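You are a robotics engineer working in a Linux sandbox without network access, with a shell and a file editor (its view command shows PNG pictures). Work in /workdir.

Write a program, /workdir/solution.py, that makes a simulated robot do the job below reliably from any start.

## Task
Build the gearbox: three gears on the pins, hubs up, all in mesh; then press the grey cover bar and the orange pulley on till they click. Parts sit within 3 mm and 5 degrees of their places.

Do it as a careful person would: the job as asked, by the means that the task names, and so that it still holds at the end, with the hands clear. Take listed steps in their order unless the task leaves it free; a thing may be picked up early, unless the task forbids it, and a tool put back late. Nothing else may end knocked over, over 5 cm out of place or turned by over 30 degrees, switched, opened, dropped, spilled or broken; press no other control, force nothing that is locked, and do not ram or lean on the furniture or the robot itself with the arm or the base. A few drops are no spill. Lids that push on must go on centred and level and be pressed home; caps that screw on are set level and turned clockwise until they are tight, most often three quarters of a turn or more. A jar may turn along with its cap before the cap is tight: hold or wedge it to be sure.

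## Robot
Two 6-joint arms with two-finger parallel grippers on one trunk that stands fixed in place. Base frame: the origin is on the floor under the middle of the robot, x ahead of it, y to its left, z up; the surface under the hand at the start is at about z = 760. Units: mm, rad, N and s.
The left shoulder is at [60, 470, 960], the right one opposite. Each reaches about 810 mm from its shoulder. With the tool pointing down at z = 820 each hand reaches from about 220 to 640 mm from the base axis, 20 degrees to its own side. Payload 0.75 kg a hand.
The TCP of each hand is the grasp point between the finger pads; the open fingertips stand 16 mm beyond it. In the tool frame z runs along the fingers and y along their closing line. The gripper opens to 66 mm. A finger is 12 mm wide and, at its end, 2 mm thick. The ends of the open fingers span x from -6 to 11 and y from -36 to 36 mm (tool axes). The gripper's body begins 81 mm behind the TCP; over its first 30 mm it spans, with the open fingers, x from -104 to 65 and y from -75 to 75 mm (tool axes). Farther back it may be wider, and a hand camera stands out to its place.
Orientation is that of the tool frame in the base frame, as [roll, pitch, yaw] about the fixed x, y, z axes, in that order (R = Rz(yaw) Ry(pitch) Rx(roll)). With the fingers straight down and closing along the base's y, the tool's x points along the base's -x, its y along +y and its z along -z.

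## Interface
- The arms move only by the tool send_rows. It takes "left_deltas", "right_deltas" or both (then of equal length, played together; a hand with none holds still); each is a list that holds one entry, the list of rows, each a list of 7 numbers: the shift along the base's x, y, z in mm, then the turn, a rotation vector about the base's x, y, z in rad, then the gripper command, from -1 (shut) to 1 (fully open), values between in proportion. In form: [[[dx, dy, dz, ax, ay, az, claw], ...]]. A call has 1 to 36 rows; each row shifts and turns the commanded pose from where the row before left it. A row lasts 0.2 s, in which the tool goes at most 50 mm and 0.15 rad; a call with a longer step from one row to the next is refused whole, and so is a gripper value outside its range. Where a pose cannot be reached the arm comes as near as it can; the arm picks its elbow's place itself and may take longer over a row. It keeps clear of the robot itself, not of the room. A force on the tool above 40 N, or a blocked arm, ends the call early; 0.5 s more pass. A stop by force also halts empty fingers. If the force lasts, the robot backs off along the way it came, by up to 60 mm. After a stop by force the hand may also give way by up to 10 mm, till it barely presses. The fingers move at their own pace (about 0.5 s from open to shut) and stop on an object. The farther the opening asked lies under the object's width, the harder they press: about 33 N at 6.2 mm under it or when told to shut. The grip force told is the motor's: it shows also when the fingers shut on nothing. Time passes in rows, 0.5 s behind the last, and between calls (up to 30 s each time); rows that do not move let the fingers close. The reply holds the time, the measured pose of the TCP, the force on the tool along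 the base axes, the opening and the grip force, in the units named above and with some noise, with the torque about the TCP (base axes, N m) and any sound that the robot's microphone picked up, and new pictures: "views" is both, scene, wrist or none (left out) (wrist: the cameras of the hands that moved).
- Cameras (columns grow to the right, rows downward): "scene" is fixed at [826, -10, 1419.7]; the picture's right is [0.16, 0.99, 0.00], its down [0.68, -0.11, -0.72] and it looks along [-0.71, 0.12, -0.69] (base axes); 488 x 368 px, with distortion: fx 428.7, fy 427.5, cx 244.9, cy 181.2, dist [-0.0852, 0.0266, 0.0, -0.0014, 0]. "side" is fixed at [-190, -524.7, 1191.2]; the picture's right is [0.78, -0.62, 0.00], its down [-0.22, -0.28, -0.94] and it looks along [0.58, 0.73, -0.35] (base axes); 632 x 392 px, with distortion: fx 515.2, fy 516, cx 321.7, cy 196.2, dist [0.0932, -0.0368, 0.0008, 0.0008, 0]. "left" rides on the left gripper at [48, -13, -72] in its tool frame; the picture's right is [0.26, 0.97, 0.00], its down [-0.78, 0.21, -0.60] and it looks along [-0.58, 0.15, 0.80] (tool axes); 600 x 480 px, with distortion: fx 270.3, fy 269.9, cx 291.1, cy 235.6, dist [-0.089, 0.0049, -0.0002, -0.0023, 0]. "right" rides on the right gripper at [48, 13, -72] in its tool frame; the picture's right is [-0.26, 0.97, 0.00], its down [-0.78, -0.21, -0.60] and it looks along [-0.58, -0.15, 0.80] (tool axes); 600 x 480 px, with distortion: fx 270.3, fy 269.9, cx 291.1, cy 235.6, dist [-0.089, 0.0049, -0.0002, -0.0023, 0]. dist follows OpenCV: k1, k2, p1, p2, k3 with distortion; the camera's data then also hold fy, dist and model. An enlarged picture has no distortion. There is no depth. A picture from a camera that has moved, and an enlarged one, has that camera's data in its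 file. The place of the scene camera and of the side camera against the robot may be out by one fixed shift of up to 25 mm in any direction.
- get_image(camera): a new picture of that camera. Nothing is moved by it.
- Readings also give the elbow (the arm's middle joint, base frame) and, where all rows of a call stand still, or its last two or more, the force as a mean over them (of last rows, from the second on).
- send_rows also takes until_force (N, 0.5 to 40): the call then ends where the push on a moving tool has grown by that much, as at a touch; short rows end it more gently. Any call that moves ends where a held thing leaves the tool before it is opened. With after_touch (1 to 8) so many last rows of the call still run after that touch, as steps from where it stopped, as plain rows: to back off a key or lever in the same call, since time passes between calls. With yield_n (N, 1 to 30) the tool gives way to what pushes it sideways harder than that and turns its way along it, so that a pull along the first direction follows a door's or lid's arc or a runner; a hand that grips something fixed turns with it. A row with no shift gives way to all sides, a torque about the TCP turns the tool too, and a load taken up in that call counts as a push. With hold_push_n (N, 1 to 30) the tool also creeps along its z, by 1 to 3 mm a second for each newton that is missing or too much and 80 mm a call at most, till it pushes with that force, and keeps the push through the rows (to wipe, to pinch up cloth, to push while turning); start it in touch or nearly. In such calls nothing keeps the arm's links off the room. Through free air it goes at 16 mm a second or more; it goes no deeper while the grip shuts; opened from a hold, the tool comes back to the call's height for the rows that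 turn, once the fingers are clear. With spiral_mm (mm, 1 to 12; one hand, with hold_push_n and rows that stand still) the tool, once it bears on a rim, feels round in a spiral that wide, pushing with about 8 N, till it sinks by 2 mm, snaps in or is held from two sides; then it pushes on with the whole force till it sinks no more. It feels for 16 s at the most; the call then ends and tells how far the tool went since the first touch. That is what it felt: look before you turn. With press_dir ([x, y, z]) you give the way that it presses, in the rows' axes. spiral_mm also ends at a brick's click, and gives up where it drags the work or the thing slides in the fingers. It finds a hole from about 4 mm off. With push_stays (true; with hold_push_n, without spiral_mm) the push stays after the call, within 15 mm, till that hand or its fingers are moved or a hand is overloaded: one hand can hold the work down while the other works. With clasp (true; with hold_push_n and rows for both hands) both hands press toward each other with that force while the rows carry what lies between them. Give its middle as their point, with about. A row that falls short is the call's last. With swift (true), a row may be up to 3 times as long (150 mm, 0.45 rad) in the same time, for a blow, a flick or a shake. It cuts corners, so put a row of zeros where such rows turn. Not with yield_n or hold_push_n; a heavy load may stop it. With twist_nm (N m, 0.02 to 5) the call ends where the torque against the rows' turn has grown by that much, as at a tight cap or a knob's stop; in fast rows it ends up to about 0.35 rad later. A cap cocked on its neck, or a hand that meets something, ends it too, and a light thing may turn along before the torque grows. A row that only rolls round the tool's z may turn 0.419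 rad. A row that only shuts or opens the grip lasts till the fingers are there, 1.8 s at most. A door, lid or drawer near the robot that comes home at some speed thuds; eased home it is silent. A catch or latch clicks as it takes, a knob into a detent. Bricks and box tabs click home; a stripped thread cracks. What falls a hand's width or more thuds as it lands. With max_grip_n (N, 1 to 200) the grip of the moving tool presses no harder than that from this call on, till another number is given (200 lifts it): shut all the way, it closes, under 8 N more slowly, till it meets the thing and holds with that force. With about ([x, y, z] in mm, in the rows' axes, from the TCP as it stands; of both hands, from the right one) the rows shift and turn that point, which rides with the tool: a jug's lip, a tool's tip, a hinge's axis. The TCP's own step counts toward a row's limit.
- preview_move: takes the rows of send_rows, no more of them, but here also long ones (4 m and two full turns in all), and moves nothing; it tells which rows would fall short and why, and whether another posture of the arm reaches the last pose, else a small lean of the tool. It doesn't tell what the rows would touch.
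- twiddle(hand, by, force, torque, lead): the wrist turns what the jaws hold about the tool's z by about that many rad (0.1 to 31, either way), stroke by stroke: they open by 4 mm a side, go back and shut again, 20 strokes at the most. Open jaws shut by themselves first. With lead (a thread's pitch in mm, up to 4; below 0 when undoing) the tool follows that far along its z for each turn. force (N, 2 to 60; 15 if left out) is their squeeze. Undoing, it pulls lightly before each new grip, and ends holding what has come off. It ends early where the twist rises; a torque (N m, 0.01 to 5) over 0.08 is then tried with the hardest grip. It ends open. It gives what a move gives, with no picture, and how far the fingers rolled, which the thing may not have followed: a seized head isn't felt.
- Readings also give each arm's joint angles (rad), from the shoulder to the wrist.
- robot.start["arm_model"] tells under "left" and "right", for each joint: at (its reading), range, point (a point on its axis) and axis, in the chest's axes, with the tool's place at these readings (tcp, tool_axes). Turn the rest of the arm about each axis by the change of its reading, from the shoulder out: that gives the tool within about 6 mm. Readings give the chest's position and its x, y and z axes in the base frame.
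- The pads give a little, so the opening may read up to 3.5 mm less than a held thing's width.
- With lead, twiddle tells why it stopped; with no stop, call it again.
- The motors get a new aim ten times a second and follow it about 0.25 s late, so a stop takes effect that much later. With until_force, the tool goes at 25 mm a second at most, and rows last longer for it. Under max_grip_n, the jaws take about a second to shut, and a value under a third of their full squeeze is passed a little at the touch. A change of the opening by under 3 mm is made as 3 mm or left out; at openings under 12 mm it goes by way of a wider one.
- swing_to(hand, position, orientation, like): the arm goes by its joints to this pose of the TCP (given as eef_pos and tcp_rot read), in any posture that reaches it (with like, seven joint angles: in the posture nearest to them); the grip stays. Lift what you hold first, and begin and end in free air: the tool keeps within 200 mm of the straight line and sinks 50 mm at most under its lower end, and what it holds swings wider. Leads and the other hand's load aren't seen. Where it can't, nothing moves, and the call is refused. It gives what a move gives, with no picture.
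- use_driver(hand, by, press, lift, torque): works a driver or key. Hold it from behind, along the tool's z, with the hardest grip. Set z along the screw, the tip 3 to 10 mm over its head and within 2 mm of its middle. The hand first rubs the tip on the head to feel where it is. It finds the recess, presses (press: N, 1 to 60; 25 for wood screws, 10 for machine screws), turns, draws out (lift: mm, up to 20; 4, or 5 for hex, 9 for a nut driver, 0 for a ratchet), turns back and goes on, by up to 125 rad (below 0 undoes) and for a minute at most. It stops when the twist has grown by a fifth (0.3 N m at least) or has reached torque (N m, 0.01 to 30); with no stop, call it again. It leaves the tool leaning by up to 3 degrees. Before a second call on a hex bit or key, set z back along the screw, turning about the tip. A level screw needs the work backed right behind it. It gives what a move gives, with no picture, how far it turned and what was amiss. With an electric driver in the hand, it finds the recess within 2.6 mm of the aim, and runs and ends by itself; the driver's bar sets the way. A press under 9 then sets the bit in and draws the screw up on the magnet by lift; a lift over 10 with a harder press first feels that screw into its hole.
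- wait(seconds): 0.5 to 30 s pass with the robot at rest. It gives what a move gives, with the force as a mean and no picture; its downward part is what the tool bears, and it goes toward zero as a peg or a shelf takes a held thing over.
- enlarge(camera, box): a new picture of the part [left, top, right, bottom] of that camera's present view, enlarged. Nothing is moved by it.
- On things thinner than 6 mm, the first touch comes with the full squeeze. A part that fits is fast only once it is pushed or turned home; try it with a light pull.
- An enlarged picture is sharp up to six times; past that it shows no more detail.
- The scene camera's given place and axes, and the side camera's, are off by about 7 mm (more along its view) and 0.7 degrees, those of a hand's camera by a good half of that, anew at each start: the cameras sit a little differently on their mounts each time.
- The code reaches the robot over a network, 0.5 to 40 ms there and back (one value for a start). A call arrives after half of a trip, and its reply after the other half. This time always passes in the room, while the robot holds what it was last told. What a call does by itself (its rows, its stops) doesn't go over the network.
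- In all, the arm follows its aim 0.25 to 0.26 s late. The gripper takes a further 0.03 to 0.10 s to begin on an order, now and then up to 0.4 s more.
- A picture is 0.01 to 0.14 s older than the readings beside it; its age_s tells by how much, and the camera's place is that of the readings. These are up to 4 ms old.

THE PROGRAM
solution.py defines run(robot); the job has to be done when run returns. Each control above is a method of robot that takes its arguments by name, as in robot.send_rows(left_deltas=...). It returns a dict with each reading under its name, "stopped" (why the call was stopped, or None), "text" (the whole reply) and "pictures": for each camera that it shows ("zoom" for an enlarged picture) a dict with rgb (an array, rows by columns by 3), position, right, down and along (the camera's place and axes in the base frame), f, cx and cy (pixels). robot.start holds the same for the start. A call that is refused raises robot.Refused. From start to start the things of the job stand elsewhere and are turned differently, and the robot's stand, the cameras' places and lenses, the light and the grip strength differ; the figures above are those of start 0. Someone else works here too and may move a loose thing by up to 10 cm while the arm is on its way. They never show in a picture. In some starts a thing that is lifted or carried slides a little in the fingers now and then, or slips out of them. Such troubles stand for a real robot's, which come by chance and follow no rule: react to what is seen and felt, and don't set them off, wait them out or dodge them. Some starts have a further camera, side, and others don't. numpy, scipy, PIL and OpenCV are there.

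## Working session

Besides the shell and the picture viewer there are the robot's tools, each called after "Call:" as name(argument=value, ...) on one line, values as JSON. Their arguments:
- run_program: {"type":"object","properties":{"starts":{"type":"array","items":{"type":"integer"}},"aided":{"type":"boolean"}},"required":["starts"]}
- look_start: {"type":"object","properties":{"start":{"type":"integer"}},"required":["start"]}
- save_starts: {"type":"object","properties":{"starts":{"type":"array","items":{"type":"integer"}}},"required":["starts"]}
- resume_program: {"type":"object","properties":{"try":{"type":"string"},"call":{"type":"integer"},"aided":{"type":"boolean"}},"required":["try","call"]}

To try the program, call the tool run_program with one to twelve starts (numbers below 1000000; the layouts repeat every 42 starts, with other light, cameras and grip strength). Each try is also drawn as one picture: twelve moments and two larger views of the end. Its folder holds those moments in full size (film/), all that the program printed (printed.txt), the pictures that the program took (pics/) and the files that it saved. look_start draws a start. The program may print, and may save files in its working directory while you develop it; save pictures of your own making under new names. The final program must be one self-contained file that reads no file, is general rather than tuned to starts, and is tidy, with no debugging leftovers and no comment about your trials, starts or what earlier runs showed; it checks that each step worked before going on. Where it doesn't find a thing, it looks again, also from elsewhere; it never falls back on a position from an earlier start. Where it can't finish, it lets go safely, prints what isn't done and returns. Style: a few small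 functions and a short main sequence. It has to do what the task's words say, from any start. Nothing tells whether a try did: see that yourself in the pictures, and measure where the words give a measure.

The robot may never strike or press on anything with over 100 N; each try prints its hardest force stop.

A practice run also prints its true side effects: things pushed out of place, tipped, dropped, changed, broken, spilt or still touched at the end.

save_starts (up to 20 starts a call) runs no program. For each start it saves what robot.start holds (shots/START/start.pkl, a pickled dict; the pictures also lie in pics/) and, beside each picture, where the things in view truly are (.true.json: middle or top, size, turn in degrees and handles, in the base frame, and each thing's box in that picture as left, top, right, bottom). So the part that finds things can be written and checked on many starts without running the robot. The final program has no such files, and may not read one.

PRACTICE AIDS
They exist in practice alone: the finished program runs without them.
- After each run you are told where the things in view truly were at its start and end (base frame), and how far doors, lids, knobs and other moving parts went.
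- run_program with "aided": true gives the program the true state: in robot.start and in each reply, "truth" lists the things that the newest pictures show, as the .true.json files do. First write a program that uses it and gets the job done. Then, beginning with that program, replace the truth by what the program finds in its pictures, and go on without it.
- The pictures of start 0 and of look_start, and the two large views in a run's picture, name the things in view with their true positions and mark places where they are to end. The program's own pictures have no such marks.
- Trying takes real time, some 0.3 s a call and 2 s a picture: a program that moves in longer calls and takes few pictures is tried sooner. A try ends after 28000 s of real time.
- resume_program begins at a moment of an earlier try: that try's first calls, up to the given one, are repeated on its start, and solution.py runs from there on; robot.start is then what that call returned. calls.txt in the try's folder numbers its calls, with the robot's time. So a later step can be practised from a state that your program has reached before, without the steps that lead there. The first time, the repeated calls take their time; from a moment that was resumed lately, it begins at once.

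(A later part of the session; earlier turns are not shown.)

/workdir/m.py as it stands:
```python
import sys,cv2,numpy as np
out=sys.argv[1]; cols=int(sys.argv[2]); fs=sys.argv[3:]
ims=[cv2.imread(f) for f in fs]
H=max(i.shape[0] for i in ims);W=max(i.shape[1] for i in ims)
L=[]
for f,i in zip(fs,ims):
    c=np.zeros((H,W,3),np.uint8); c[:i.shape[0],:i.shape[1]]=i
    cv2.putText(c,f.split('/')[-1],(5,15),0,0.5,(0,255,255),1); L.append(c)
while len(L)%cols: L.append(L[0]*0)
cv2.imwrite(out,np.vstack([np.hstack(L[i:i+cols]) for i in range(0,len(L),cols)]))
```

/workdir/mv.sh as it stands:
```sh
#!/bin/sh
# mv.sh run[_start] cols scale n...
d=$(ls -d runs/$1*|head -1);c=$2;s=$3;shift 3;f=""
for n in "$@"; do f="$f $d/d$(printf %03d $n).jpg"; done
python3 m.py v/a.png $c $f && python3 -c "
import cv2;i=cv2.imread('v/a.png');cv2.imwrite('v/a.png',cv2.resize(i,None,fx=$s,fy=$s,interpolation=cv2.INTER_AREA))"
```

Call:
run_program(starts=[12,24,11,13,15,16,18,19,21,23], aided=true)

```text
start 12: the program ran to its end; ended at 592 s after 342 calls; force stops 0; side effects: none; picture: runs/041_start12/film.png
truly, at the start (base frame, mm): gearbox base middle [477.0, -17.0, 794.0], turned -99.0 degrees; white gear middle [372.0, -275.0, 768.0], turned 130.0 degrees; red gear middle [354.0, 165.0, 768.0], turned -46.0 degrees; blue gear middle [524.0, 181.0, 776.0], turned -102.0 degrees; cover bar middle [375.0, -60.0, 764.0], turned -99.0 degrees; pulley middle [463.0, -205.0, 766.0], turned 125.0 degrees; test button middle [626.0, 138.0, 780.0], slid to -0.0 (shut 0.0, open 2.0); yellow battery tester middle [645.0, 155.0, 774.0], turned -94.0 degrees; yellow bell button middle [652.0, 323.0, 779.0], slid to -0.0 (shut 0.0, open 2.0); servo dial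 middle [652.0, 370.0, 790.0], turned to 0.0 degrees (shut 0.0, open 180.0); motor switch middle [643.0, 419.0, 782.0], slid to 0.0 (shut 0.0, open 12.0); green practice board middle [595.0, -35.0, 774.0], turned -90.0 degrees; steel board holder middle [595.0, -35.0, 767.0], turned -90.0 degrees; board power switch middle [641.0, 457.0, 782.0], slid to 0.0 (shut 0.0, open 12.0); yellow propeller middle [750.0, 270.0, 806.0], turned to -0.0 degrees (shut 0.0, open 360.0); experiment board middle [700.0, 360.0, 780.0], turned -87.0 degrees
truly, at the end (base frame, mm): gearbox base middle [477.0, -17.0, 794.0], turned -99.0 degrees; white gear middle [481.0, 10.0, 800.0], turned 90.0 degrees; red gear middle [477.0, -18.0, 807.0], turned -84.0 degrees; blue gear middle [472.0, -51.0, 822.0], turned -150.0 degrees; cover bar middle [477.0, -17.0, 821.0], turned -99.0 degrees; pulley middle [472.0, -51.0, 832.0], turned 148.0 degrees; empty white reel middle [535.0, -595.0, 772.0], turned -70.0 degrees; motor switch middle [643.0, 419.0, 782.0], slid to 0.0 (shut 0.0, open 12.0); servo dial middle [652.0, 370.0, 790.0], turned to 0.0 degrees (shut 0.0, open 180.0); board power switch middle [641.0, 457.0, 782.0], slid to 0.0 (shut 0.0, open 12.0); yellow bell button middle [652.0, 323.0, 779.0], slid to -0.0 (shut 0.0, open 2.0)
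truly, parts that move: test button slides from 0 (shut) to 2 (open) mm: -0 at the start, -0 to -0 on the way, -0 at the end; yellow bell button slides from 0 (shut) to 2 (open) mm: -0 at the start, -0 to -0 on the way, -0 at the end; servo dial turns from 0 (shut) to 180 (open) degrees: 0 at the start, 0 to 0 on the way, 0 at the end; motor switch slides from 0 (shut) to 12 (open) mm: 0 at the start, 0 to 0 on the way, 0 at the end; board power switch slides from 0 (shut) to 12 (open) mm: 0 at the start, 0 to 0 on the way, 0 at the end; yellow propeller turns from 0 (shut) to 360 (open) degrees: -0 at the start, -0 to -0 on the way, -0 at the end; tester contact spring slides from 0 (shut) to 2 (open) mm: -0 at the start, -0 to -0 on the way, -0 at the end; kitchen scale tare button slides from 0 (shut) to 2 (open) mm: -0 at the start, -0 to -0 on the way, -0 at the end
c141 #62 the blue gear is not where it was
c260 #130 heard: snap
c275 #134 the pulley is not where it was
c336 #161 heard: snap

start 24: the program ran to its end; ended at 652 s after 366 calls; force stops 0; side effects: none; picture: runs/041_start24/film.png
truly, at the start (base frame, mm): gearbox base middle [476.0, -32.0, 794.0], turned 118.0 degrees; white gear middle [559.0, -190.0, 768.0], turned 151.0 degrees; red gear middle [465.0, 111.0, 768.0], turned 0.0 degrees; blue gear middle [477.0, 184.0, 776.0], turned 94.0 degrees; cover bar middle [371.0, -19.0, 764.0], turned -88.0 degrees; pulley middle [478.0, -231.0, 766.0], turned 112.0 degrees
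truly, at the end (base frame, mm): gearbox base middle [473.0, -25.0, 794.0], turned 118.0 degrees; white gear middle [486.0, -50.0, 800.0], turned 162.0 degrees; red gear middle [472.0, -25.0, 807.0], turned -31.0 degrees; blue gear middle [457.0, 5.0, 822.0], turned 67.0 degrees; cover bar middle [473.0, -25.0, 821.0], turned 118.0 degrees; pulley middle [457.0, 5.0, 832.0], turned 98.0 degrees; empty white reel middle [535.0, -595.0, 772.0], turned -70.0 degrees; motor switch middle [643.0, 419.0, 782.0], slid to 0.0 (shut 0.0, open 12.0); kitchen scale tare button middle [624.0, -525.0, 779.0], slid to -0.0 (shut 0.0, open 2.0); servo dial middle [652.0, 370.0, 790.0], turned to 0.0 degrees (shut 0.0, open 180.0); board power switch middle [641.0, 457.0, 782.0], slid to 0.0 (shut 0.0, open 12.0)
truly, parts that move: motor switch slides from 0 (shut) to 12 (open) mm: 0 at the start, 0 to 0 on the way, 0 at the end; servo dial turns from 0 (shut) to 180 (open) degrees: 0 at the start, 0 to 0 on the way, 0 at the end; board power switch slides from 0 (shut) to 12 (open) mm: 0 at the start, 0 to 0 on the way, 0 at the end; yellow bell button slides from 0 (shut) to 2 (open) mm: -0 at the start, -0 to -0 on the way, -0 at the end; test button slides from 0 (shut) to 2 (open) mm: -0 at the start, -0 to -0 on the way, -0 at the end; spray head slides from 0 (shut) to 5 (open) mm: -0 at the start, -0 to -0 on the way, -0 at the end; kitchen scale tare button slides from 0 (shut) to 2 (open) mm: -0 at the start, -0 to -0 on the way, -0 at the end; soldering switch slides from 0 (shut) to 12 (open) mm: 0 at the start, 0 to 0 on the way, 0 at the end
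c41 #14 the right hand does not settle
c154 #75 the blue gear is not where it was
c302 #150 heard: snap
c360 #173 heard: snap

start 11: the program ran to its end; ended at 154 s after 138 calls; force stops 0; side effects: none; picture: runs/041_start11/film.png
truly, at the start (base frame, mm): gearbox base middle [358.0, -13.0, 794.0], turned -82.0 degrees; white gear middle [426.0, -161.0, 768.0], turned -149.0 degrees; red gear middle [431.0, 151.0, 768.0], turned 121.0 degrees; blue gear middle [335.0, 192.0, 776.0], turned 75.0 degrees; cover bar middle [261.0, 4.0, 764.0], turned -76.0 degrees; pulley middle [456.0, 67.0, 766.0], turned 76.0 degrees; tester contact spring middle [521.0, 182.0, 785.0], slid to -0.0 (shut 0.0, open 2.0); test button middle [526.0, 138.0, 780.0], slid to -0.0 (shut 0.0, open 2.0); yellow bell button middle [552.0, 323.0, 779.0], slid to -0.0 (shut 0.0, open 2.0); yellow battery tester middle [545.0, 155.0, 774.0], turned -94.0 degrees; servo dial middle [553.0, 369.0, 790.0], turned to 0.0 degrees (shut 0.0, open 180.0); green practice board middle [495.0, -35.0, 774.0], turned -90.0 degrees; steel board holder middle [495.0, -35.0, 767.0], turned -90.0 degrees; motor switch middle [543.0, 419.0, 782.0], slid to 0.0 (shut 0.0, open 12.0); yellow propeller middle [650.0, 270.0, 806.0], turned to -0.0 degrees (shut 0.0, open 360.0); soldering iron middle [561.0, -156.0, 799.0], turned -90.0 degrees
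truly, at the end (base frame, mm): gearbox base middle [395.0, 25.0, 794.0], turned -79.0 degrees; white gear middle [326.0, -107.0, 768.0], turned -138.0 degrees; red gear middle [431.0, 151.0, 768.0], turned 121.0 degrees; blue gear middle [335.0, 192.0, 776.0], turned 75.0 degrees; cover bar middle [261.0, 4.0, 764.0], turned -76.0 degrees; pulley middle [456.0, 67.0, 766.0], turned 76.0 degrees; empty white reel middle [435.0, -595.0, 772.0], turned -70.0 degrees; kitchen scale tare button middle [524.0, -525.0, 779.0], slid to -0.0 (shut 0.0, open 2.0); tester contact spring middle [521.0, 182.0, 785.0], slid to -0.0 (shut 0.0, open 2.0); soldering iron middle [561.0, -156.0, 799.0], turned -90.0 degrees; experiment board middle [600.0, 360.0, 780.0], turned -87.0 degrees; test button middle [526.0, 138.0, 780.0], slid to -0.0 (shut 0.0, open 2.0); yellow battery tester middle [545.0, 155.0, 774.0], turned -94.0 degrees; top desk drawer middle [385.0, -519.0, 618.0], slid to 0.0 (shut 0.0, open 360.0); kitchen scale middle [610.0, -470.0, 769.0], turned -90.0 degrees; soldering iron rest middle [560.0, -140.0, 783.0], turned -90.0 degrees
truly, parts that move: tester contact spring slides from 0 (shut) to 2 (open) mm: -0 at the start, -0 to -0 on the way, -0 at the end; test button slides from 0 (shut) to 2 (open) mm: -0 at the start, -0 to -0 on the way, -0 at the end; yellow bell button slides from 0 (shut) to 2 (open) mm: -0 at the start, -0 to -0 on the way, -0 at the end; servo dial turns from 0 (shut) to 180 (open) degrees: 0 at the start, 0 to 0 on the way, 0 at the end; motor switch slides from 0 (shut) to 12 (open) mm: 0 at the start, 0 to 0 on the way, 0 at the end; yellow propeller turns from 0 (shut) to 360 (open) degrees: -0 at the start, -0 to -0 on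 the way, -0 at the end; board power switch slides from 0 (shut) to 12 (open) mm: 0 at the start, 0 to 0 on the way, 0 at the end; kitchen scale tare button slides from 0 (shut) to 2 (open) mm: -0 at the start, -0 to -0 on the way, -0 at the end
c69 #28 the white gear is not where it was
c86 #40 the white gear is not where it was
c103 #52 the white gear is not where it was
c120 #64 the white gear is not where it was
c137 #76 the white gear is not where it was
Not fitted: white gear, red gear, blue gear, cover bar, pulley (the white gear is not where it was).

start 13: the program ran to its end; ended at 316 s after 194 calls; force stops 0; side effects: none; picture: runs/041_start13/film.png
truly, at the start (base frame, mm): gearbox base middle [358.0, -1.0, 794.0], turned -98.0 degrees; white gear middle [290.0, -146.0, 768.0], turned 161.0 degrees; red gear middle [421.0, 203.0, 768.0], turned 62.0 degrees; blue gear middle [326.0, 207.0, 776.0], turned -37.0 degrees; cover bar middle [254.0, -26.0, 764.0], turned 87.0 degrees; pulley middle [373.0, -174.0, 766.0], turned 1.0 degrees; green practice board middle [495.0, -35.0, 774.0], turned -90.0 degrees; steel board holder middle [495.0, -35.0, 767.0], turned -90.0 degrees; soldering iron middle [561.0, -156.0, 799.0], turned -90.0 degrees; soldering iron rest middle [560.0, -140.0, 783.0], turned -90.0 degrees; tester contact spring middle [521.0, 182.0, 785.0], slid to -0.0 (shut 0.0, open 2.0); test button middle [526.0, 138.0, 780.0], slid to -0.0 (shut 0.0, open 2.0); yellow battery tester middle [545.0, 155.0, 774.0], turned -94.0 degrees; white battery charger middle [620.0, 15.0, 777.0], turned -88.0 degrees; yellow bell button middle [552.0, 323.0, 779.0], slid to -0.0 (shut 0.0, open 2.0); spray head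 middle [745.0, -95.0, 883.0], slid to -0.0 (shut 0.0, open 5.0)
truly, at the end (base frame, mm): gearbox base middle [322.0, -36.0, 794.0], turned -100.0 degrees; white gear middle [326.0, -9.0, 800.0], turned 138.0 degrees; red gear middle [321.0, -37.0, 807.0], turned 39.0 degrees; blue gear middle [316.0, -70.0, 822.0], turned -89.0 degrees; cover bar middle [254.0, -26.0, 764.0], turned 87.0 degrees; pulley middle [373.0, -174.0, 766.0], turned 1.0 degrees; servo dial middle [553.0, 369.0, 790.0], turned to 0.0 degrees (shut 0.0, open 180.0); yellow bell button middle [552.0, 323.0, 779.0], slid to -0.0 (shut 0.0, open 2.0); empty white reel middle [435.0, -595.0, 772.0], turned -70.0 degrees; tester contact spring middle [521.0, 182.0, 785.0], slid to -0.0 (shut 0.0, open 2.0); soldering iron middle [561.0, -156.0, 799.0], turned -90.0 degrees; experiment board middle [600.0, 360.0, 780.0], turned -87.0 degrees; test button middle [526.0, 138.0, 780.0], slid to -0.0 (shut 0.0, open 2.0); yellow battery tester middle [545.0, 155.0, 774.0], turned -94.0 degrees; kitchen scale middle [610.0, -470.0, 769.0], turned -90.0 degrees; top desk drawer middle [385.0, -519.0, 618.0], slid to 0.0 (shut 0.0, open 360.0)
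truly, parts that move: tester contact spring slides from 0 (shut) to 2 (open) mm: -0 at the start, -0 to -0 on the way, -0 at the end; test button slides from 0 (shut) to 2 (open) mm: -0 at the start, -0 to -0 on the way, -0 at the end; yellow bell button slides from 0 (shut) to 2 (open) mm: -0 at the start, -0 to -0 on the way, -0 at the end; spray head slides from 0 (shut) to 5 (open) mm: -0 at the start, -0 to -0 on the way, -0 at the end; servo dial turns from 0 (shut) to 180 (open) degrees: 0 at the start, 0 to 0 on the way, 0 at the end; motor switch slides from 0 (shut) to 12 (open) mm: 0 at the start, 0 to 0 on the way, 0 at the end; kitchen scale tare button slides from 0 (shut) to 2 (open) mm: -0 at the start, -0 to -0 on the way, -0 at the end; yellow propeller turns from 0 (shut) to 360 (open) degrees: -0 at the start, -0 to -0 on the way, -0 at the end
c60 #23 the white gear is not in the hand
c178 #85 the cover bar is out of reach
c182 #88 the cover bar is out of reach
c186 #91 the cover bar is out of reach
c190 #94 the cover bar is out of reach
c194 #97 the cover bar is out of reach
Not fitted: cover bar, pulley (the cover bar is out of reach).

start 15: the program ran to its end; ended at 491 s after 289 calls; force stops 0; side effects: none; picture: runs/041_start15/film.png
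truly, at the start (base frame, mm): gearbox base middle [379.0, -51.0, 794.0], turned -90.0 degrees; white gear middle [318.0, 97.0, 768.0], turned -141.0 degrees; red gear middle [443.0, 144.0, 768.0], turned -13.0 degrees; blue gear middle [359.0, 216.0, 776.0], turned 157.0 degrees; cover bar middle [294.0, -58.0, 764.0], turned -76.0 degrees; pulley middle [462.0, -178.0, 766.0], turned 4.0 degrees; test button middle [526.0, 138.0, 780.0], slid to -0.0 (shut 0.0, open 2.0); yellow battery tester middle [545.0, 155.0, 774.0], turned -94.0 degrees; green practice board middle [495.0, -35.0, 774.0], turned -90.0 degrees; steel board holder middle [495.0, -35.0, 767.0], turned -90.0 degrees; soldering iron middle [561.0, -156.0, 799.0], turned -90.0 degrees; yellow bell button middle [552.0, 323.0, 779.0], slid to -0.0 (shut 0.0, open 2.0); soldering iron rest middle [560.0, -140.0, 783.0], turned -90.0 degrees; white battery charger middle [620.0, 15.0, 777.0], turned -88.0 degrees; servo dial middle [553.0, 369.0, 790.0], turned to 0.0 degrees (shut 0.0, open 180.0); yellow propeller middle [650.0, 270.0, 806.0], turned to -0.0 degrees (shut 0.0, open 360.0)
truly, at the end (base frame, mm): gearbox base middle [379.0, -51.0, 794.0], turned -90.0 degrees; white gear middle [378.0, -23.0, 800.0], turned -141.0 degrees; red gear middle [378.0, -52.0, 807.0], turned -25.0 degrees; blue gear middle [379.0, -85.0, 822.0], turned 81.0 degrees; cover bar middle [379.0, -51.0, 821.0], turned -90.0 degrees; pulley middle [379.0, -85.0, 832.0], turned 18.0 degrees; servo dial middle [553.0, 369.0, 790.0], turned to 0.0 degrees (shut 0.0, open 180.0); motor switch middle [543.0, 419.0, 782.0], slid to 0.0 (shut 0.0, open 12.0); yellow bell button middle [552.0, 323.0, 779.0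], slid to -0.0 (shut 0.0, open 2.0); board power switch middle [541.0, 457.0, 782.0], slid to 0.0 (shut 0.0, open 12.0); empty white reel middle [435.0, -595.0, 772.0], turned -70.0 degrees; kitchen scale tare button middle [524.0, -525.0, 779.0], slid to -0.0 (shut 0.0, open 2.0); soldering iron middle [561.0, -156.0, 799.0], turned -90.0 degrees; test button middle [526.0, 138.0, 780.0], slid to -0.0 (shut 0.0, open 2.0); experiment board middle [600.0, 360.0, 780.0], turned -87.0 degrees; yellow battery tester middle [545.0, 155.0, 774.0], turned -94.0 degrees
truly, parts that move: test button slides from 0 (shut) to 2 (open) mm: -0 at the start, -0 to -0 on the way, -0 at the end; yellow bell button slides from 0 (shut) to 2 (open) mm: -0 at the start, -0 to -0 on the way, -0 at the end; servo dial turns from 0 (shut) to 180 (open) degrees: 0 at the start, 0 to 0 on the way, 0 at the end; yellow propeller turns from 0 (shut) to 360 (open) degrees: -0 at the start, -0 to -0 on the way, -0 at the end; motor switch slides from 0 (shut) to 12 (open) mm: 0 at the start, 0 to 0 on the way, 0 at the end; board power switch slides from 0 (shut) to 12 (open) mm: 0 at the start, 0 to 0 on the way, 0 at the end; kitchen scale tare button slides from 0 (shut) to 2 (open) mm: -0 at the start, -0 to -0 on the way, -0 at the end; tester contact spring slides from 0 (shut) to 2 (open) mm: -0 at the start, -0 to -0 on the way, -0 at the end
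c229 #113 heard: snap
c285 #136 heard: snap

start 16: the program ran to its end; ended at 481 s after 560 calls; force stops 0; side effects: none; picture: runs/041_start16/film.png
truly, at the start (base frame, mm): gearbox base middle [389.0, -7.0, 794.0], turned -95.0 degrees; white gear middle [478.0, -94.0, 768.0], turned 23.0 degrees; red gear middle [474.0, 96.0, 768.0], turned -3.0 degrees; blue gear middle [404.0, 177.0, 776.0], turned 70.0 degrees; cover bar middle [313.0, 51.0, 764.0], turned -91.0 degrees; pulley middle [378.0, -189.0, 766.0], turned -138.0 degrees; tester contact spring middle [571.0, 232.0, 785.0], slid to -0.0 (shut 0.0, open 2.0); test button middle [576.0, 188.0, 780.0], slid to -0.0 (shut 0.0, open 2.0); green practice board middle [545.0, 15.0, 774.0], turned -90.0 degrees; steel board holder middle [545.0, 15.0, 767.0], turned -90.0 degrees; yellow battery tester middle [595.0, 205.0, 774.0], turned -94.0 degrees
truly, at the end (base frame, mm): gearbox base middle [389.0, -7.0, 794.0], turned -95.0 degrees; white gear middle [380.0, -20.0, 800.0], turned -151.0 degrees; red gear middle [474.0, 96.0, 768.0], turned -3.0 degrees; blue gear middle [404.0, 177.0, 776.0], turned 70.0 degrees; cover bar middle [313.0, 51.0, 764.0], turned -91.0 degrees; pulley middle [378.0, -189.0, 766.0], turned -138.0 degrees; empty white reel middle [485.0, -545.0, 772.0], turned -70.0 degrees; tester contact spring middle [571.0, 232.0, 785.0], slid to -0.0 (shut 0.0, open 2.0); servo dial middle [603.0, 419.0, 790.0], turned to 0.0 degrees (shut 0.0, open 180.0); yellow bell button middle [602.0, 373.0, 779.0], slid to -0.0 (shut 0.0, open 2.0); motor switch middle [593.0, 469.0, 782.0], slid to 0.0 (shut 0.0, open 12.0); board power switch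 middle [591.0, 507.0, 782.0], slid to 0.0 (shut 0.0, open 12.0); test button middle [576.0, 188.0, 780.0], slid to -0.0 (shut 0.0, open 2.0); top desk drawer middle [435.0, -469.0, 618.0], slid to 0.0 (shut 0.0, open 360.0); yellow battery tester middle [595.0, 205.0, 774.0], turned -94.0 degrees; mug middle [580.0, -620.0, 807.0], turned -120.0 degrees
truly, parts that move: tester contact spring slides from 0 (shut) to 2 (open) mm: -0 at the start, -0 to -0 on the way, -0 at the end; test button slides from 0 (shut) to 2 (open) mm: -0 at the start, -0 to -0 on the way, -0 at the end; servo dial turns from 0 (shut) to 180 (open) degrees: 0 at the start, 0 to 0 on the way, 0 at the end; yellow bell button slides from 0 (shut) to 2 (open) mm: -0 at the start, -0 to -0 on the way, -0 at the end; board power switch slides from 0 (shut) to 12 (open) mm: 0 at the start, 0 to 0 on the way, 0 at the end; top desk drawer slides from 0 (shut) to 360 (open) mm: 0 at the start, 0 to 0 on the way, 0 at the end; second bay contact spring slides from 0 (shut) to 2 (open) mm: -0 at the start, -0 to -0 on the way, -0 at the end; first bay contact spring slides from 0 (shut) to 2 (open) mm: -0 at the start, -0 to -0 on the way, -0 at the end
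c54 #21 the white gear is not in the hand
c155 #83 the white gear is nowhere to be seen
c256 #145 the white gear is nowhere to be seen
c357 #207 the white gear is nowhere to be seen
c458 #269 the white gear is nowhere to be seen
c559 #331 the white gear is nowhere to be seen
Not fitted: white gear, red gear, blue gear, cover bar, pulley (the white gear is nowhere to be seen).

start 18: the program ran to its end; ended at 535 s after 311 calls; force stops 0; side effects: none; picture: runs/041_start18/film.png
truly, at the start (base frame, mm): gearbox base middle [381.0, 8.0, 794.0], turned -87.0 degrees; white gear middle [466.0, 30.0, 768.0], turned -152.0 degrees; red gear middle [457.0, -63.0, 768.0], turned 1.0 degrees; blue gear middle [374.0, 173.0, 776.0], turned -110.0 degrees; cover bar middle [294.0, 37.0, 764.0], turned -87.0 degrees; pulley middle [408.0, -196.0, 766.0], turned -113.0 degrees; soldering iron middle [611.0, -106.0, 799.0], turned -90.0 degrees; green practice board middle [545.0, 15.0, 774.0], turned -90.0 degrees; steel board holder middle [545.0, 15.0, 767.0], turned -90.0 degrees; soldering iron rest middle [610.0, -90.0, 783.0], turned -90.0 degrees; test button middle [576.0, 188.0, 780.0], slid to -0.0 (shut 0.0, open 2.0); tester contact spring middle [571.0, 232.0, 785.0], slid to -0.0 (shut 0.0, open 2.0); first bay contact spring middle [626.0, 80.0, 791.0], slid to -0.0 (shut 0.0, open 2.0)
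truly, at the end (base frame, mm): gearbox base middle [381.0, 8.0, 794.0], turned -87.0 degrees; white gear middle [379.0, 35.0, 800.0], turned -162.0 degrees; red gear middle [381.0, 7.0, 807.0], turned 3.0 degrees; blue gear middle [383.0, -26.0, 822.0], turned -119.0 degrees; cover bar middle [381.0, 8.0, 821.0], turned -87.0 degrees; pulley middle [383.0, -26.0, 832.0], turned -95.0 degrees; empty white reel middle [485.0, -545.0, 772.0], turned -70.0 degrees; tester contact spring middle [571.0, 232.0, 785.0], slid to -0.0 (shut 0.0, open 2.0); servo dial middle [603.0, 419.0, 790.0], turned to 0.0 degrees (shut 0.0, open 180.0); yellow bell button middle [602.0, 373.0, 779.0], slid to -0.0 (shut 0.0, open 2.0); motor switch middle [593.0, 469.0, 782.0], slid to 0.0 (shut 0.0, open 12.0); board power switch middle [591.0, 507.0, 782.0], slid to 0.0 (shut 0.0, open 12.0); test button middle [576.0, 188.0, 780.0], slid to -0.0 (shut 0.0, open 2.0); top desk drawer middle [435.0, -469.0, 618.0], slid to 0.0 (shut 0.0, open 360.0); yellow battery tester middle [595.0, 205.0, 774.0], turned -94.0 degrees
truly, parts that move: test button slides from 0 (shut) to 2 (open) mm: -0 at the start, -0 to -0 on the way, -0 at the end; tester contact spring slides from 0 (shut) to 2 (open) mm: -0 at the start, -0 to -0 on the way, -0 at the end; first bay contact spring slides from 0 (shut) to 2 (open) mm: -0 at the start, -0 to -0 on the way, -0 at the end; servo dial turns from 0 (shut) to 180 (open) degrees: 0 at the start, 0 to 0 on the way, 0 at the end; yellow bell button slides from 0 (shut) to 2 (open) mm: -0 at the start, -0 to -0 on the way, -0 at the end; top desk drawer slides from 0 (shut) to 360 (open) mm: 0 at the start, 0 to 0 on the way, 0 at the end; spray head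 slides from 0 (shut) to 5 (open) mm: -0 at the start, -0 to -0 on the way, -0 at the end; yellow propeller turns from 0 (shut) to 360 (open) degrees: -0 at the start, -0 to -0 on the way, -0 at the end
c37 #12 the white gear is not where it was
c243 #121 heard: snap
c307 #148 heard: snap

start 19: the program ran to its end; ended at 540 s after 311 calls; force stops 0; side effects: none; picture: runs/041_start19/film.png
truly, at the start (base frame, mm): gearbox base middle [448.0, 21.0, 794.0], turned -101.0 degrees; white gear middle [496.0, -136.0, 768.0], turned -79.0 degrees; red gear middle [368.0, 182.0, 768.0], turned 21.0 degrees; blue gear middle [449.0, 263.0, 776.0], turned 147.0 degrees; cover bar middle [343.0, 13.0, 764.0], turned -80.0 degrees; pulley middle [384.0, -210.0, 766.0], turned -107.0 degrees; test button middle [626.0, 188.0, 780.0], slid to -0.0 (shut 0.0, open 2.0); yellow battery tester middle [645.0, 205.0, 774.0], turned -94.0 degrees; green practice board middle [595.0, 15.0, 774.0], turned -90.0 degrees; steel board holder middle [595.0, 15.0, 767.0], turned -90.0 degrees; yellow bell button middle [652.0, 373.0, 779.0], slid to -0.0 (shut 0.0, open 2.0); first bay contact spring middle [676.0, 80.0, 791.0], slid to -0.0 (shut 0.0, open 2.0); servo dial middle [653.0, 419.0, 790.0], turned to 0.0 degrees (shut 0.0, open 180.0); second bay contact spring middle [677.0, 46.0, 791.0], slid to -0.0 (shut 0.0, open 2.0)
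truly, at the end (base frame, mm): gearbox base middle [448.0, 21.0, 794.0], turned -101.0 degrees; white gear middle [453.0, 49.0, 800.0], turned -92.0 degrees; red gear middle [448.0, 21.0, 807.0], turned 19.0 degrees; blue gear middle [442.0, -12.0, 822.0], turned 95.0 degrees; cover bar middle [448.0, 21.0, 821.0], turned -101.0 degrees; pulley middle [442.0, -12.0, 832.0], turned -124.0 degrees; empty white reel middle [535.0, -545.0, 772.0], turned -70.0 degrees; kitchen scale tare button middle [624.0, -475.0, 779.0], slid to -0.0 (shut 0.0, open 2.0); tester contact spring middle [621.0, 232.0, 785.0], slid to -0.0 (shut 0.0, open 2.0); servo dial middle [653.0, 419.0, 790.0], turned to 0.0 degrees (shut 0.0, open 180.0); yellow bell button middle [652.0, 373.0, 779.0], slid to -0.0 (shut 0.0, open 2.0)
truly, parts that move: test button slides from 0 (shut) to 2 (open) mm: -0 at the start, -0 to -0 on the way, -0 at the end; yellow bell button slides from 0 (shut) to 2 (open) mm: -0 at the start, -0 to -0 on the way, -0 at the end; first bay contact spring slides from 0 (shut) to 2 (open) mm: -0 at the start, -0 to -0 on the way, -0 at the end; servo dial turns from 0 (shut) to 180 (open) degrees: 0 at the start, 0 to 0 on the way, 0 at the end; second bay contact spring slides from 0 (shut) to 2 (open) mm: -0 at the start, -0 to -0 on the way, -0 at the end; motor switch slides from 0 (shut) to 12 (open) mm: 0 at the start, 0 to 0 on the way, 0 at the end; kitchen scale tare button slides from 0 (shut) to 2 (open) mm: -0 at the start, -0 to -0 on the way, -0 at the end; tester contact spring slides from 0 (shut) to 2 (open) mm: -0 at the start, -0 to -0 on the way, -0 at the end
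c243 #125 heard: snap
c305 #150 heard: snap

start 21: the program ran to its end; ended at 675 s after 376 calls; force stops 0; side effects: none; picture: runs/041_start21/film.png
truly, at the start (base frame, mm): gearbox base middle [464.0, -15.0, 794.0], turned -86.0 degrees; white gear middle [459.0, -232.0, 768.0], turned 163.0 degrees; red gear middle [454.0, 209.0, 768.0], turned -52.0 degrees; blue gear middle [368.0, 129.0, 776.0], turned 107.0 degrees; cover bar middle [364.0, -125.0, 764.0], turned -70.0 degrees; pulley middle [552.0, -164.0, 766.0], turned -22.0 degrees; green practice board middle [595.0, -35.0, 774.0], turned -90.0 degrees; steel board holder middle [595.0, -35.0, 767.0], turned -90.0 degrees; soldering iron middle [661.0, -156.0, 799.0], turned -90.0 degrees; soldering iron rest middle [660.0, -140.0, 783.0], turned -90.0 degrees; second bay contact spring middle [677.0, -4.0, 791.0], slid to -0.0 (shut 0.0, open 2.0); tester contact spring middle [621.0, 182.0, 785.0], slid to -0.0 (shut 0.0, open 2.0); first bay contact spring middle [676.0, 30.0, 791.0], slid to -0.0 (shut 0.0, open 2.0); test button middle [626.0, 138.0, 780.0], slid to -0.0 (shut 0.0, open 2.0); yellow battery tester middle [645.0, 155.0, 774.0], turned -94.0 degrees; white battery charger middle [720.0, 15.0, 777.0], turned -88.0 degrees
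truly, at the end (base frame, mm): gearbox base middle [464.0, -15.0, 794.0], turned -86.0 degrees; white gear middle [462.0, 13.0, 800.0], turned 164.0 degrees; red gear middle [464.0, -16.0, 807.0], turned -103.0 degrees; blue gear middle [466.0, -49.0, 822.0], turned 88.0 degrees; cover bar middle [464.0, -15.0, 821.0], turned -86.0 degrees; pulley middle [466.0, -49.0, 832.0], turned 4.0 degrees; empty white reel middle [535.0, -595.0, 772.0], turned -70.0 degrees; motor switch middle [643.0, 419.0, 782.0], slid to 0.0 (shut 0.0, open 12.0); servo dial middle [653.0, 369.0, 790.0], turned to 0.0 degrees (shut 0.0, open 180.0); board power switch middle [641.0, 457.0, 782.0], slid to 0.0 (shut 0.0, open 12.0); yellow bell button middle [652.0, 323.0, 779.0], slid to -0.0 (shut 0.0, open 2.0); kitchen scale tare button middle [624.0, -525.0, 779.0], slid to -0.0 (shut 0.0, open 2.0)
truly, parts that move: second bay contact spring slides from 0 (shut) to 2 (open) mm: -0 at the start, -0 to -0 on the way, -0 at the end; tester contact spring slides from 0 (shut) to 2 (open) mm: -0 at the start, -0 to -0 on the way, -0 at the end; first bay contact spring slides from 0 (shut) to 2 (open) mm: -0 at the start, -0 to -0 on the way, -0 at the end; test button slides from 0 (shut) to 2 (open) mm: -0 at the start, -0 to -0 on the way, -0 at the end; motor switch slides from 0 (shut) to 12 (open) mm: 0 at the start, 0 to 0 on the way, 0 at the end; servo dial turns from 0 (shut) to 180 (open) degrees: 0 at the start, 0 to 0 on the way, 0 at the end; board power switch slides from 0 (shut) to 12 (open) mm: 0 at the start, 0 to 0 on the way, 0 at the end; yellow bell button slides from 0 (shut) to 2 (open) mm: -0 at the start, -0 to -0 on the way, -0 at the end
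c49 #14 the white gear is not in the hand
c81 #31 the white gear is not where it was
c306 #147 heard: snap
c371 #174 heard: snap

start 23: the program ran to its end; ended at 498 s after 285 calls; force stops 0; side effects: none; picture: runs/041_start23/film.png
truly, at the start (base frame, mm): gearbox base middle [475.0, -32.0, 794.0], turned -94.0 degrees; white gear middle [553.0, -194.0, 768.0], turned 157.0 degrees; red gear middle [497.0, 179.0, 768.0], turned 96.0 degrees; blue gear middle [360.0, 106.0, 776.0], turned -109.0 degrees; cover bar middle [344.0, -32.0, 764.0], turned -86.0 degrees; pulley middle [457.0, -200.0, 766.0], turned 126.0 degrees; green practice board middle [595.0, -35.0, 774.0], turned -90.0 degrees; steel board holder middle [595.0, -35.0, 767.0], turned -90.0 degrees; soldering iron middle [661.0, -156.0, 799.0], turned -90.0 degrees; soldering iron rest middle [660.0, -140.0, 783.0], turned -90.0 degrees; test button middle [626.0, 138.0, 780.0], slid to -0.0 (shut 0.0, open 2.0); yellow battery tester middle [645.0, 155.0, 774.0], turned -94.0 degrees; yellow bell button middle [652.0, 323.0, 779.0], slid to -0.0 (shut 0.0, open 2.0); white battery charger middle [720.0, 15.0, 777.0], turned -88.0 degrees; servo dial middle [653.0, 369.0, 790.0], turned to 0.0 degrees (shut 0.0, open 180.0)
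truly, at the end (base frame, mm): gearbox base middle [476.0, -32.0, 794.0], turned -95.0 degrees; white gear middle [478.0, -5.0, 800.0], turned -152.0 degrees; red gear middle [475.0, -33.0, 807.0], turned 53.0 degrees; blue gear middle [473.0, -66.0, 822.0], turned -127.0 degrees; cover bar middle [476.0, -32.0, 821.0], turned -95.0 degrees; pulley middle [473.0, -66.0, 832.0], turned 141.0 degrees; empty white reel middle [535.0, -595.0, 772.0], turned -70.0 degrees; motor switch middle [643.0, 419.0, 782.0], slid to 0.0 (shut 0.0, open 12.0); servo dial middle [653.0, 369.0, 790.0], turned to 0.0 degrees (shut 0.0, open 180.0); board power switch middle [641.0, 457.0, 782.0], slid to 0.0 (shut 0.0, open 12.0)
truly, parts that move: test button slides from 0 (shut) to 2 (open) mm: -0 at the start, -0 to -0 on the way, -0 at the end; yellow bell button slides from 0 (shut) to 2 (open) mm: -0 at the start, -0 to -0 on the way, -0 at the end; servo dial turns from 0 (shut) to 180 (open) degrees: 0 at the start, 0 to 0 on the way, 0 at the end; motor switch slides from 0 (shut) to 12 (open) mm: 0 at the start, 0 to 0 on the way, 0 at the end; board power switch slides from 0 (shut) to 12 (open) mm: 0 at the start, 0 to 0 on the way, 0 at the end; soldering switch slides from 0 (shut) to 12 (open) mm: 0 at the start, 0 to 0 on the way, 0 at the end; spray head slides from 0 (shut) to 5 (open) mm: -0 at the start, -0 to -0 on the way, -0 at the end; second bay contact spring slides from 0 (shut) to 2 (open) mm: -0 at the start, -0 to -0 on the way, -0 at the end
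c222 #108 heard: snap
c281 #132 heard: snap
```

```bash
cd /workdir; for s in 11 13 16 21; do echo == $s; head -24 runs/041_start$s/log.txt | cut -c1-190; done
```

```text
== 11
c3 #-1 fingers 370 0.91 [ 1.1  0.3 22. ] q 
c6 #-1 fingers 370 0.95 [ 4.8 -3.1 13.8] q 
c30 #10 survey [435.81  63.39 760.  ] [  0.     0.   -78.91] [ 462. -116.  771.] [470. 191. 760.] [373. 231. 761.] [298.  45. 768.] [495. 108. 762.] q 0.15 0.76 0.20 0.83 0.83 0.81 0.97 0.94
c30 #10 plan white gear right 0.0 0.0 q 
c38 #13 settle 28.0 [  1.8   3.9 -32.2] [0.5 1.6 2.4] q 0.00 0.89 0.89
c40 #14 settle 6 [ 0.5 -0.5 -6.2] [0.3 1.4 1.7] q 0.81
c42 #15 settle 0 [-0.8 -0.2 -0.3] [1.  2.  2.1] q 0.78
c48 #16 down [ 327.21 -103.5   763.77] [ 0.36 -0.33 24.69] [-1.8 -3.1 17.3] q 0.63
c60 #22 survey [435.98  63.25 760.  ] [  0.     0.   -78.93] [363. -64. 770.] [471. 191. 758.] [373. 231. 761.] [299.  45. 768.] [496. 107. 761.] q 0.76 0.86 0.88 0.81 0.98 0.93
c60 #22 plan white gear left 0.4 0.0 q 
c69 #28 trouble: the white gear is not where it was q 0.06 0.01 0.00 0.06 0.00 0.03
c77 #34 survey [435.92  63.31 760.  ] [  0.     0.   -78.93] [363. -64. 770.] [471. 191. 758.] [373. 231. 761.] [298.  46. 769.] [496. 107. 761.] q 0.74 0.86 0.86 0.79 0.98 0.93
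c77 #34 plan white gear left 0.4 0.0 q 
c86 #40 trouble: the white gear is not where it was q 0.04 0.01 0.00 0.06 0.00 0.03
c94 #46 survey [435.85  63.38 760.  ] [  0.     0.   -78.91] [363. -63. 771.] [470. 191. 759.] [373. 231. 761.] [299.  45. 767.] [496. 107. 761.] q 0.75 0.84 0.88 0.80 0.98 0.93
c94 #46 plan white gear left 0.4 0.0 q 
c103 #52 trouble: the white gear is not where it was q 0.05 0.01 0.00 0.06 0.00 0.04
c111 #58 survey [435.92  63.32 760.  ] [  0.     0.   -78.92] [363. -63. 770.] [471. 191. 759.] [373. 231. 761.] [299.  45. 768.] [496. 107. 761.] q 0.75 0.87 0.88 0.79 0.97 0.92
c111 #58 plan white gear left 0.4 0.0 q 
c120 #64 trouble: the white gear is not where it was q 0.04 0.01 0.00 0.06 0.00 0.03
c128 #70 survey [436.4  62.9 760. ] [  0.     0.   -79.01] [363. -63. 770.] [471. 191. 758.] [373. 231. 761.] [298.  46. 769.] [496. 107. 761.] q 0.75 0.86 0.86 0.78 0.97 0.93
c128 #70 plan white gear left 0.4 0.0 q 
c137 #76 trouble: the white gear is not where it was q 0.04 0.01 0.01 0.06 0.00 0.03
== 13
c5 #-1 fingers 290 0.94 [ 6.  -2.6 16.7] q 
c8 #-1 fingers 370 0.92 [ 0.6  2.9 21.4] q 
c31 #9 survey [312.39 -40.33 760.  ] [ -0.    -0.   -99.52] [ 282. -149.  763.] [412. 199. 759.] [316. 204. 759.] [246. -30. 763.] [ 364. -178.  760.] q 0.10 0.76 0.82 0.93 0.93 0.31 0.80 0.
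c31 #9 plan white gear right 0.1 0.5 q 
c37 #11 settle 28.0 [ -3.5   3.1 -36.4] [0.8 0.8 3.3] q 0.85 0.91
c39 #12 settle 6 [-2.   0.2 -5.9] [-0.4  0.5  2.1] q 0.91
c41 #13 settle 0 [0.7 0.3 0.5] [0.4 1.5 2.5] q 0.96
c50 #17 watch rel [-1.2  0.9 57.1] [-0.1 -0.5] yaw 79.2 F [1.  1.2 3.1] true [-1.5  1.3 56. ] 0 q 0.92 0.75 0.73 0.76
c53 #19 watch rel [-0.6  1.6 41.6] [-0.3 -0.3] yaw 78.7 F [0.4 1.1 2. ] true [-0.6  1.8 41. ] 0 q 0.75 0.77
c53 #19 settle 8 [ 0.5  1.6 -1.7] [0.4 1.1 2. ] q 
c56 #21 watch rel [ 1.4  1.1 40.4] [-0.6  0.3] yaw 79.1 F [-1.3 -1.6  1.4] true [ 0.8  1.5 40. ] 1 q 0.74 0.79
c56 #21 settle 0 [-1.5  1.  -0.2] [-1.3 -1.6  1.4] q 
c59 #23 watch rel [ 1.2 -0.8 35.6] [-0.2  0.1] yaw 78.7 F [-0.5  2.6  3. ] true [ 1.  -0.8 35. ] 0 q 0.82 0.81
c59 #23 settle 0 [-0.7 -0.9  4.5] [-0.5  2.6  3. ] q 
c60 #23 said stopped in row 25 (right hand): the held thing left the tool q 
c60 #23 trouble: the white gear is not in the hand q 
c69 #29 survey [312.35 -40.38 760.  ] [ -0.    -0.   -99.53] [320. -13. 795.] [411. 199. 758.] [316. 204. 760.] [247. -30. 763.] [ 364. -178.  760.] q 0.71 0.88 0.92 0.95 0.80 0.96
c73 #31 placed white gear [ 0.5  -0.41  1.02] [-0.27 -0.25  0.44] q 0.78 0.89
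c80 #36 survey [312.55 -40.34 760.  ] [ -0.    -0.   -99.55] [411. 199. 758.] [316. 204. 759.] [247. -30. 763.] [ 364. -178.  760.] q 0.78 0.93 0.94 0.80 0.96
c80 #36 plan red gear left 0.2 0.0 q 
c86 #38 settle 28.0 [ -2.9  -1.3 -34.1] [ 0.9 -0.5  2.6] q 0.91 0.91
c88 #39 settle 6 [-0.4 -0.2 -4.6] [1.7 0.9 2.3] q 0.88
c90 #40 settle 0 [-0.2  0.1 -0.5] [-0.5  1.3  3.9] q 0.91
c98 #44 watch rel [ 1.3  4.4 49.7] [0.1 0.6] yaw 74.1 F [ 0.8 -0.9  2.2] true [ 1.   4.2 49. ] 0 q 0.84 0.68 0.89 0.74
== 16
c3 #-1 fingers 370 0.95 [ 4.7  2.9 18.3] q 
c6 #-1 fingers 370 0.91 [ 8.   2.5 14.5] q 
c25 #7 survey [386.89 -15.49 760.  ] [ -0.    -0.   -94.68] [ 477. -101.  761.] [469.  88. 759.] [399. 170. 760.] [311.  43. 762.] [ 374. -197.  758.] q 0.66 0.80 0.65 0.86 0.90 0.91 0.98 0.
c25 #7 plan white gear right 0.3 0.0 q 
c31 #9 settle 28.0 [ -6.    2.  -30.2] [0.5 0.4 2.9] q 0.92 0.93
c33 #10 settle 6 [-2.3  0.  -6.6] [0.5 1.  3. ] q 0.84
c35 #11 settle 0 [ 2.4 -0.2  0.8] [-3.  -2.4  3. ] q 0.74
c37 #12 settle 0 [-2.   0.3  1.3] [-1.2 -0.5  2.6] q 0.78
c39 #13 settle 0 [-1.1 -0.3 -1. ] [0.  0.8 2.6] q 0.77
c47 #17 watch rel [ 1.  -3.5 55.8] [1.2 0.5] yaw 117.4 F [1.6 1.2 3.2] true [ 0.6 -4.  55. ] 2 q 0.66 0.81 0.68 0.72
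c50 #19 watch rel [ 0.3 -1.2 46.5] [ 1.  -0.2] yaw 117.8 F [-0.3  1.7  3.1] true [ 0.2 -1.8 46. ] 2 q 0.67 0.75
c50 #19 settle 8 [-2.3 -1.2 -6.1] [-0.3  1.7  3.1] q 
c53 #21 watch rel [ 0.2 -0.1 39.3] [ 1.5 -0. ] yaw 117.9 F [0.6 1.5 2.3] true [-0.4 -1.  39. ] 2 q 0.67 0.76
c53 #21 settle 0 [ 0.  -0.2  0.7] [0.6 1.5 2.3] q 
c54 #21 said stopped in row 15 (right hand): the held thing left the tool q 
c54 #21 trouble: the white gear is not in the hand q 
c67 #31 survey [385.42 -15.6  760.  ] [ -0.    -0.   -94.47] None [469.  88. 759.] [399. 170. 760.] [311.  43. 763.] [ 374. -198.  758.] q 0.18 0.08 0.15 0.15 0.93 0.91 0.95 0.96
c155 #83 trouble: the white gear is nowhere to be seen q 0.00 0.00 0.00 0.03 0.00 0.01 0.00 0.00
c168 #93 survey [385.53 -15.55 760.  ] [ -0.    -0.   -94.48] None [469.  88. 759.] [399. 170. 760.] [311.  43. 763.] [ 374. -198.  758.] q 0.16 0.16 0.07 0.16 0.92 0.91 0.95 0.95
c256 #145 trouble: the white gear is nowhere to be seen q 0.00 0.00 0.00 0.04 0.01 0.00 0.00 0.00
c269 #155 survey [385.37 -15.54 760.  ] [ -0.    -0.   -94.52] None [469.  88. 759.] [399. 170. 760.] [311.  43. 763.] [ 374. -197.  758.] q 0.16 0.18 0.08 0.16 0.91 0.90 0.95 0.95
c357 #207 trouble: the white gear is nowhere to be seen q 0.00 0.00 0.00 0.04 0.00 0.00 0.00 0.00
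c370 #217 survey [385.46 -15.52 760.  ] [ -0.    -0.   -94.48] None [469.  88. 759.] [399. 170. 760.] [311.  43. 763.] [ 374. -197.  758.] q 0.15 0.13 0.05 0.09 0.93 0.91 0.96 0.95
c458 #269 trouble: the white gear is nowhere to be seen q 0.00 0.00 0.00 0.03 0.00 0.00 0.00 0.00
== 21
c7 #-1 fingers 450 0.89 [ 8.9  0.1 10.9] q 
c10 #-1 fingers 370 0.9 [ 6.4 -3.4 12.4] q 
c30 #7 survey [467.96 -29.33 760.  ] [  0.     0.   -86.03] [ 466. -243.  764.] [459. 196. 760.] [371. 116. 758.] [ 370. -137.  762.] [ 557. -178.  760.] q 0.80 0.70 0.82 0.85 0.89 0.89 0.98
c30 #7 plan white gear right 0.5 0.5 q 
c38 #10 settle 28.0 [-15.9   3.4 -30.3] [1.6 0.  3.2] q 0.12 0.92 0.92
c40 #11 settle 6 [ 1.1 -0.2 -4.6] [-1.6  0.8  2.2] q 0.83
c42 #12 settle 0 [ 0.8 -0.4  0.8] [-2.9 -0.6  1.8] q 0.80
c49 #14 said stopped in row 17 (right hand): the held thing left the tool q 0.68 0.69
c49 #14 trouble: the white gear is not in the hand q 
c58 #20 survey [468.07 -29.22 760.  ] [  0.     0.   -86.05] [542. -26. 764.] [458. 196. 760.] [371. 116. 758.] [ 370. -137.  762.] [ 557. -177.  760.] q 0.80 0.83 0.88 0.90 0.98 0.97
c58 #20 plan white gear right 0.4 0.0 q 
c64 #22 settle 28.0 [-14.8   3.3 -32.9] [0.2 1.  2.6] q 0.89 0.91
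c66 #23 settle 6 [-2.8 -0.6 -6. ] [1.3 0.9 1.8] q 0.89
c68 #24 settle 0 [ 1.3 -0.   0.8] [-3.9 -2.   3.2] q 0.80
c76 #28 watch rel [ 0.2 -5.7 60.5] [ 0.1 -1.2] yaw 68.1 F [1.1 0.2 2. ] true [-0.2 -5.6 60. ] 1 q 0.75 0.70 0.45 0.70
c79 #30 watch rel [ 0.  -0.3 45.3] [-0.3 -0.7] yaw 68.9 F [ 0.  -0.5  2.5] true [-0.7 -0.6 45. ] 0 q 0.46 0.67
c79 #30 settle 8 [-2.1 -0.1 -4.9] [ 0.  -0.5  2.5] q 
c81 #31 trouble: the white gear is not where it was q 0.00
c84 #31 down [359.8   14.4  760.55] [ 0.23 -0.31 20.12] [-3.  -5.   8.9] q 
c96 #37 survey [467.97 -29.28 760.  ] [  0.     0.   -86.05] [361.   9. 764.] [458. 196. 760.] [371. 116. 758.] [ 370. -137.  762.] [ 557. -177.  760.] q 0.82 0.84 0.89 0.90 0.97 0.97
c96 #37 plan white gear left 0.4 0.0 q 
c104 #40 settle 28.0 [-10.6   1.3 -30.1] [ 0.7 -0.4  3.2] q 0.09 0.88 0.94
c106 #41 settle 6 [ 0.5 -0.2 -5.1] [0.3 1.5 2.2] q 0.86
c108 #42 settle 0 [ 0.8 -1.3 -0.2] [-1.   3.1  2.9] q 0.80
```

View /workdir/runs/041_start16/film.png

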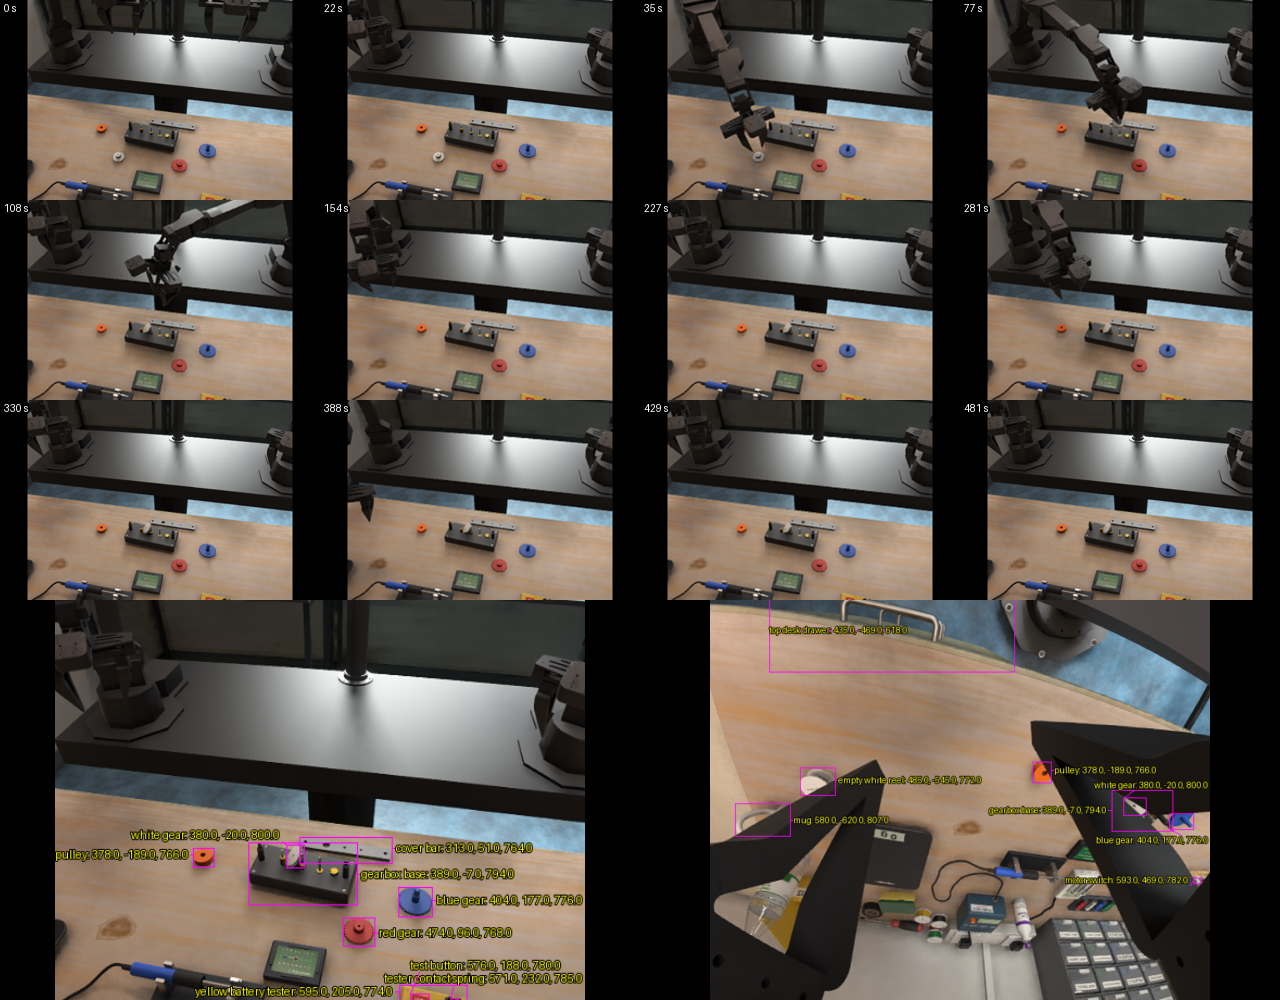

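```bash
cd /workdir; ./mv.sh 041_start16 4 0.7 21 22 23 24 31 32 33 34; grep -n "left the tool" runs/*/log.txt | cut -c1-120
```

```text
runs/023_start1/log.txt:101:c408 #218 heard heard: thud / stopped in row 15 (left hand): the held thing left the tool q 
runs/028_start8/log.txt:59:c200 #92 said stopped in row 6 (left hand): the held thing left the tool q 0.87
runs/029_start28/log.txt:79:c287 #130 said stopped in row 4 (left hand): the held thing left the tool q 0.95
runs/029_start28/log.txt:94:c336 #148 said stopped in row 10 (right hand): the held thing left the tool q 0.91
runs/029_start30/log.txt:69:c255 #117 said stopped in row 7 (left hand): the held thing left the tool q 0.95
runs/041_start13/log.txt:15:c60 #23 said stopped in row 25 (right hand): the held thing left the tool q 
runs/041_start16/log.txt:15:c54 #21 said stopped in row 15 (right hand): the held thing left the tool q 
runs/041_start21/log.txt:8:c49 #14 said stopped in row 17 (right hand): the held thing left the tool q 0.68 0.69
```

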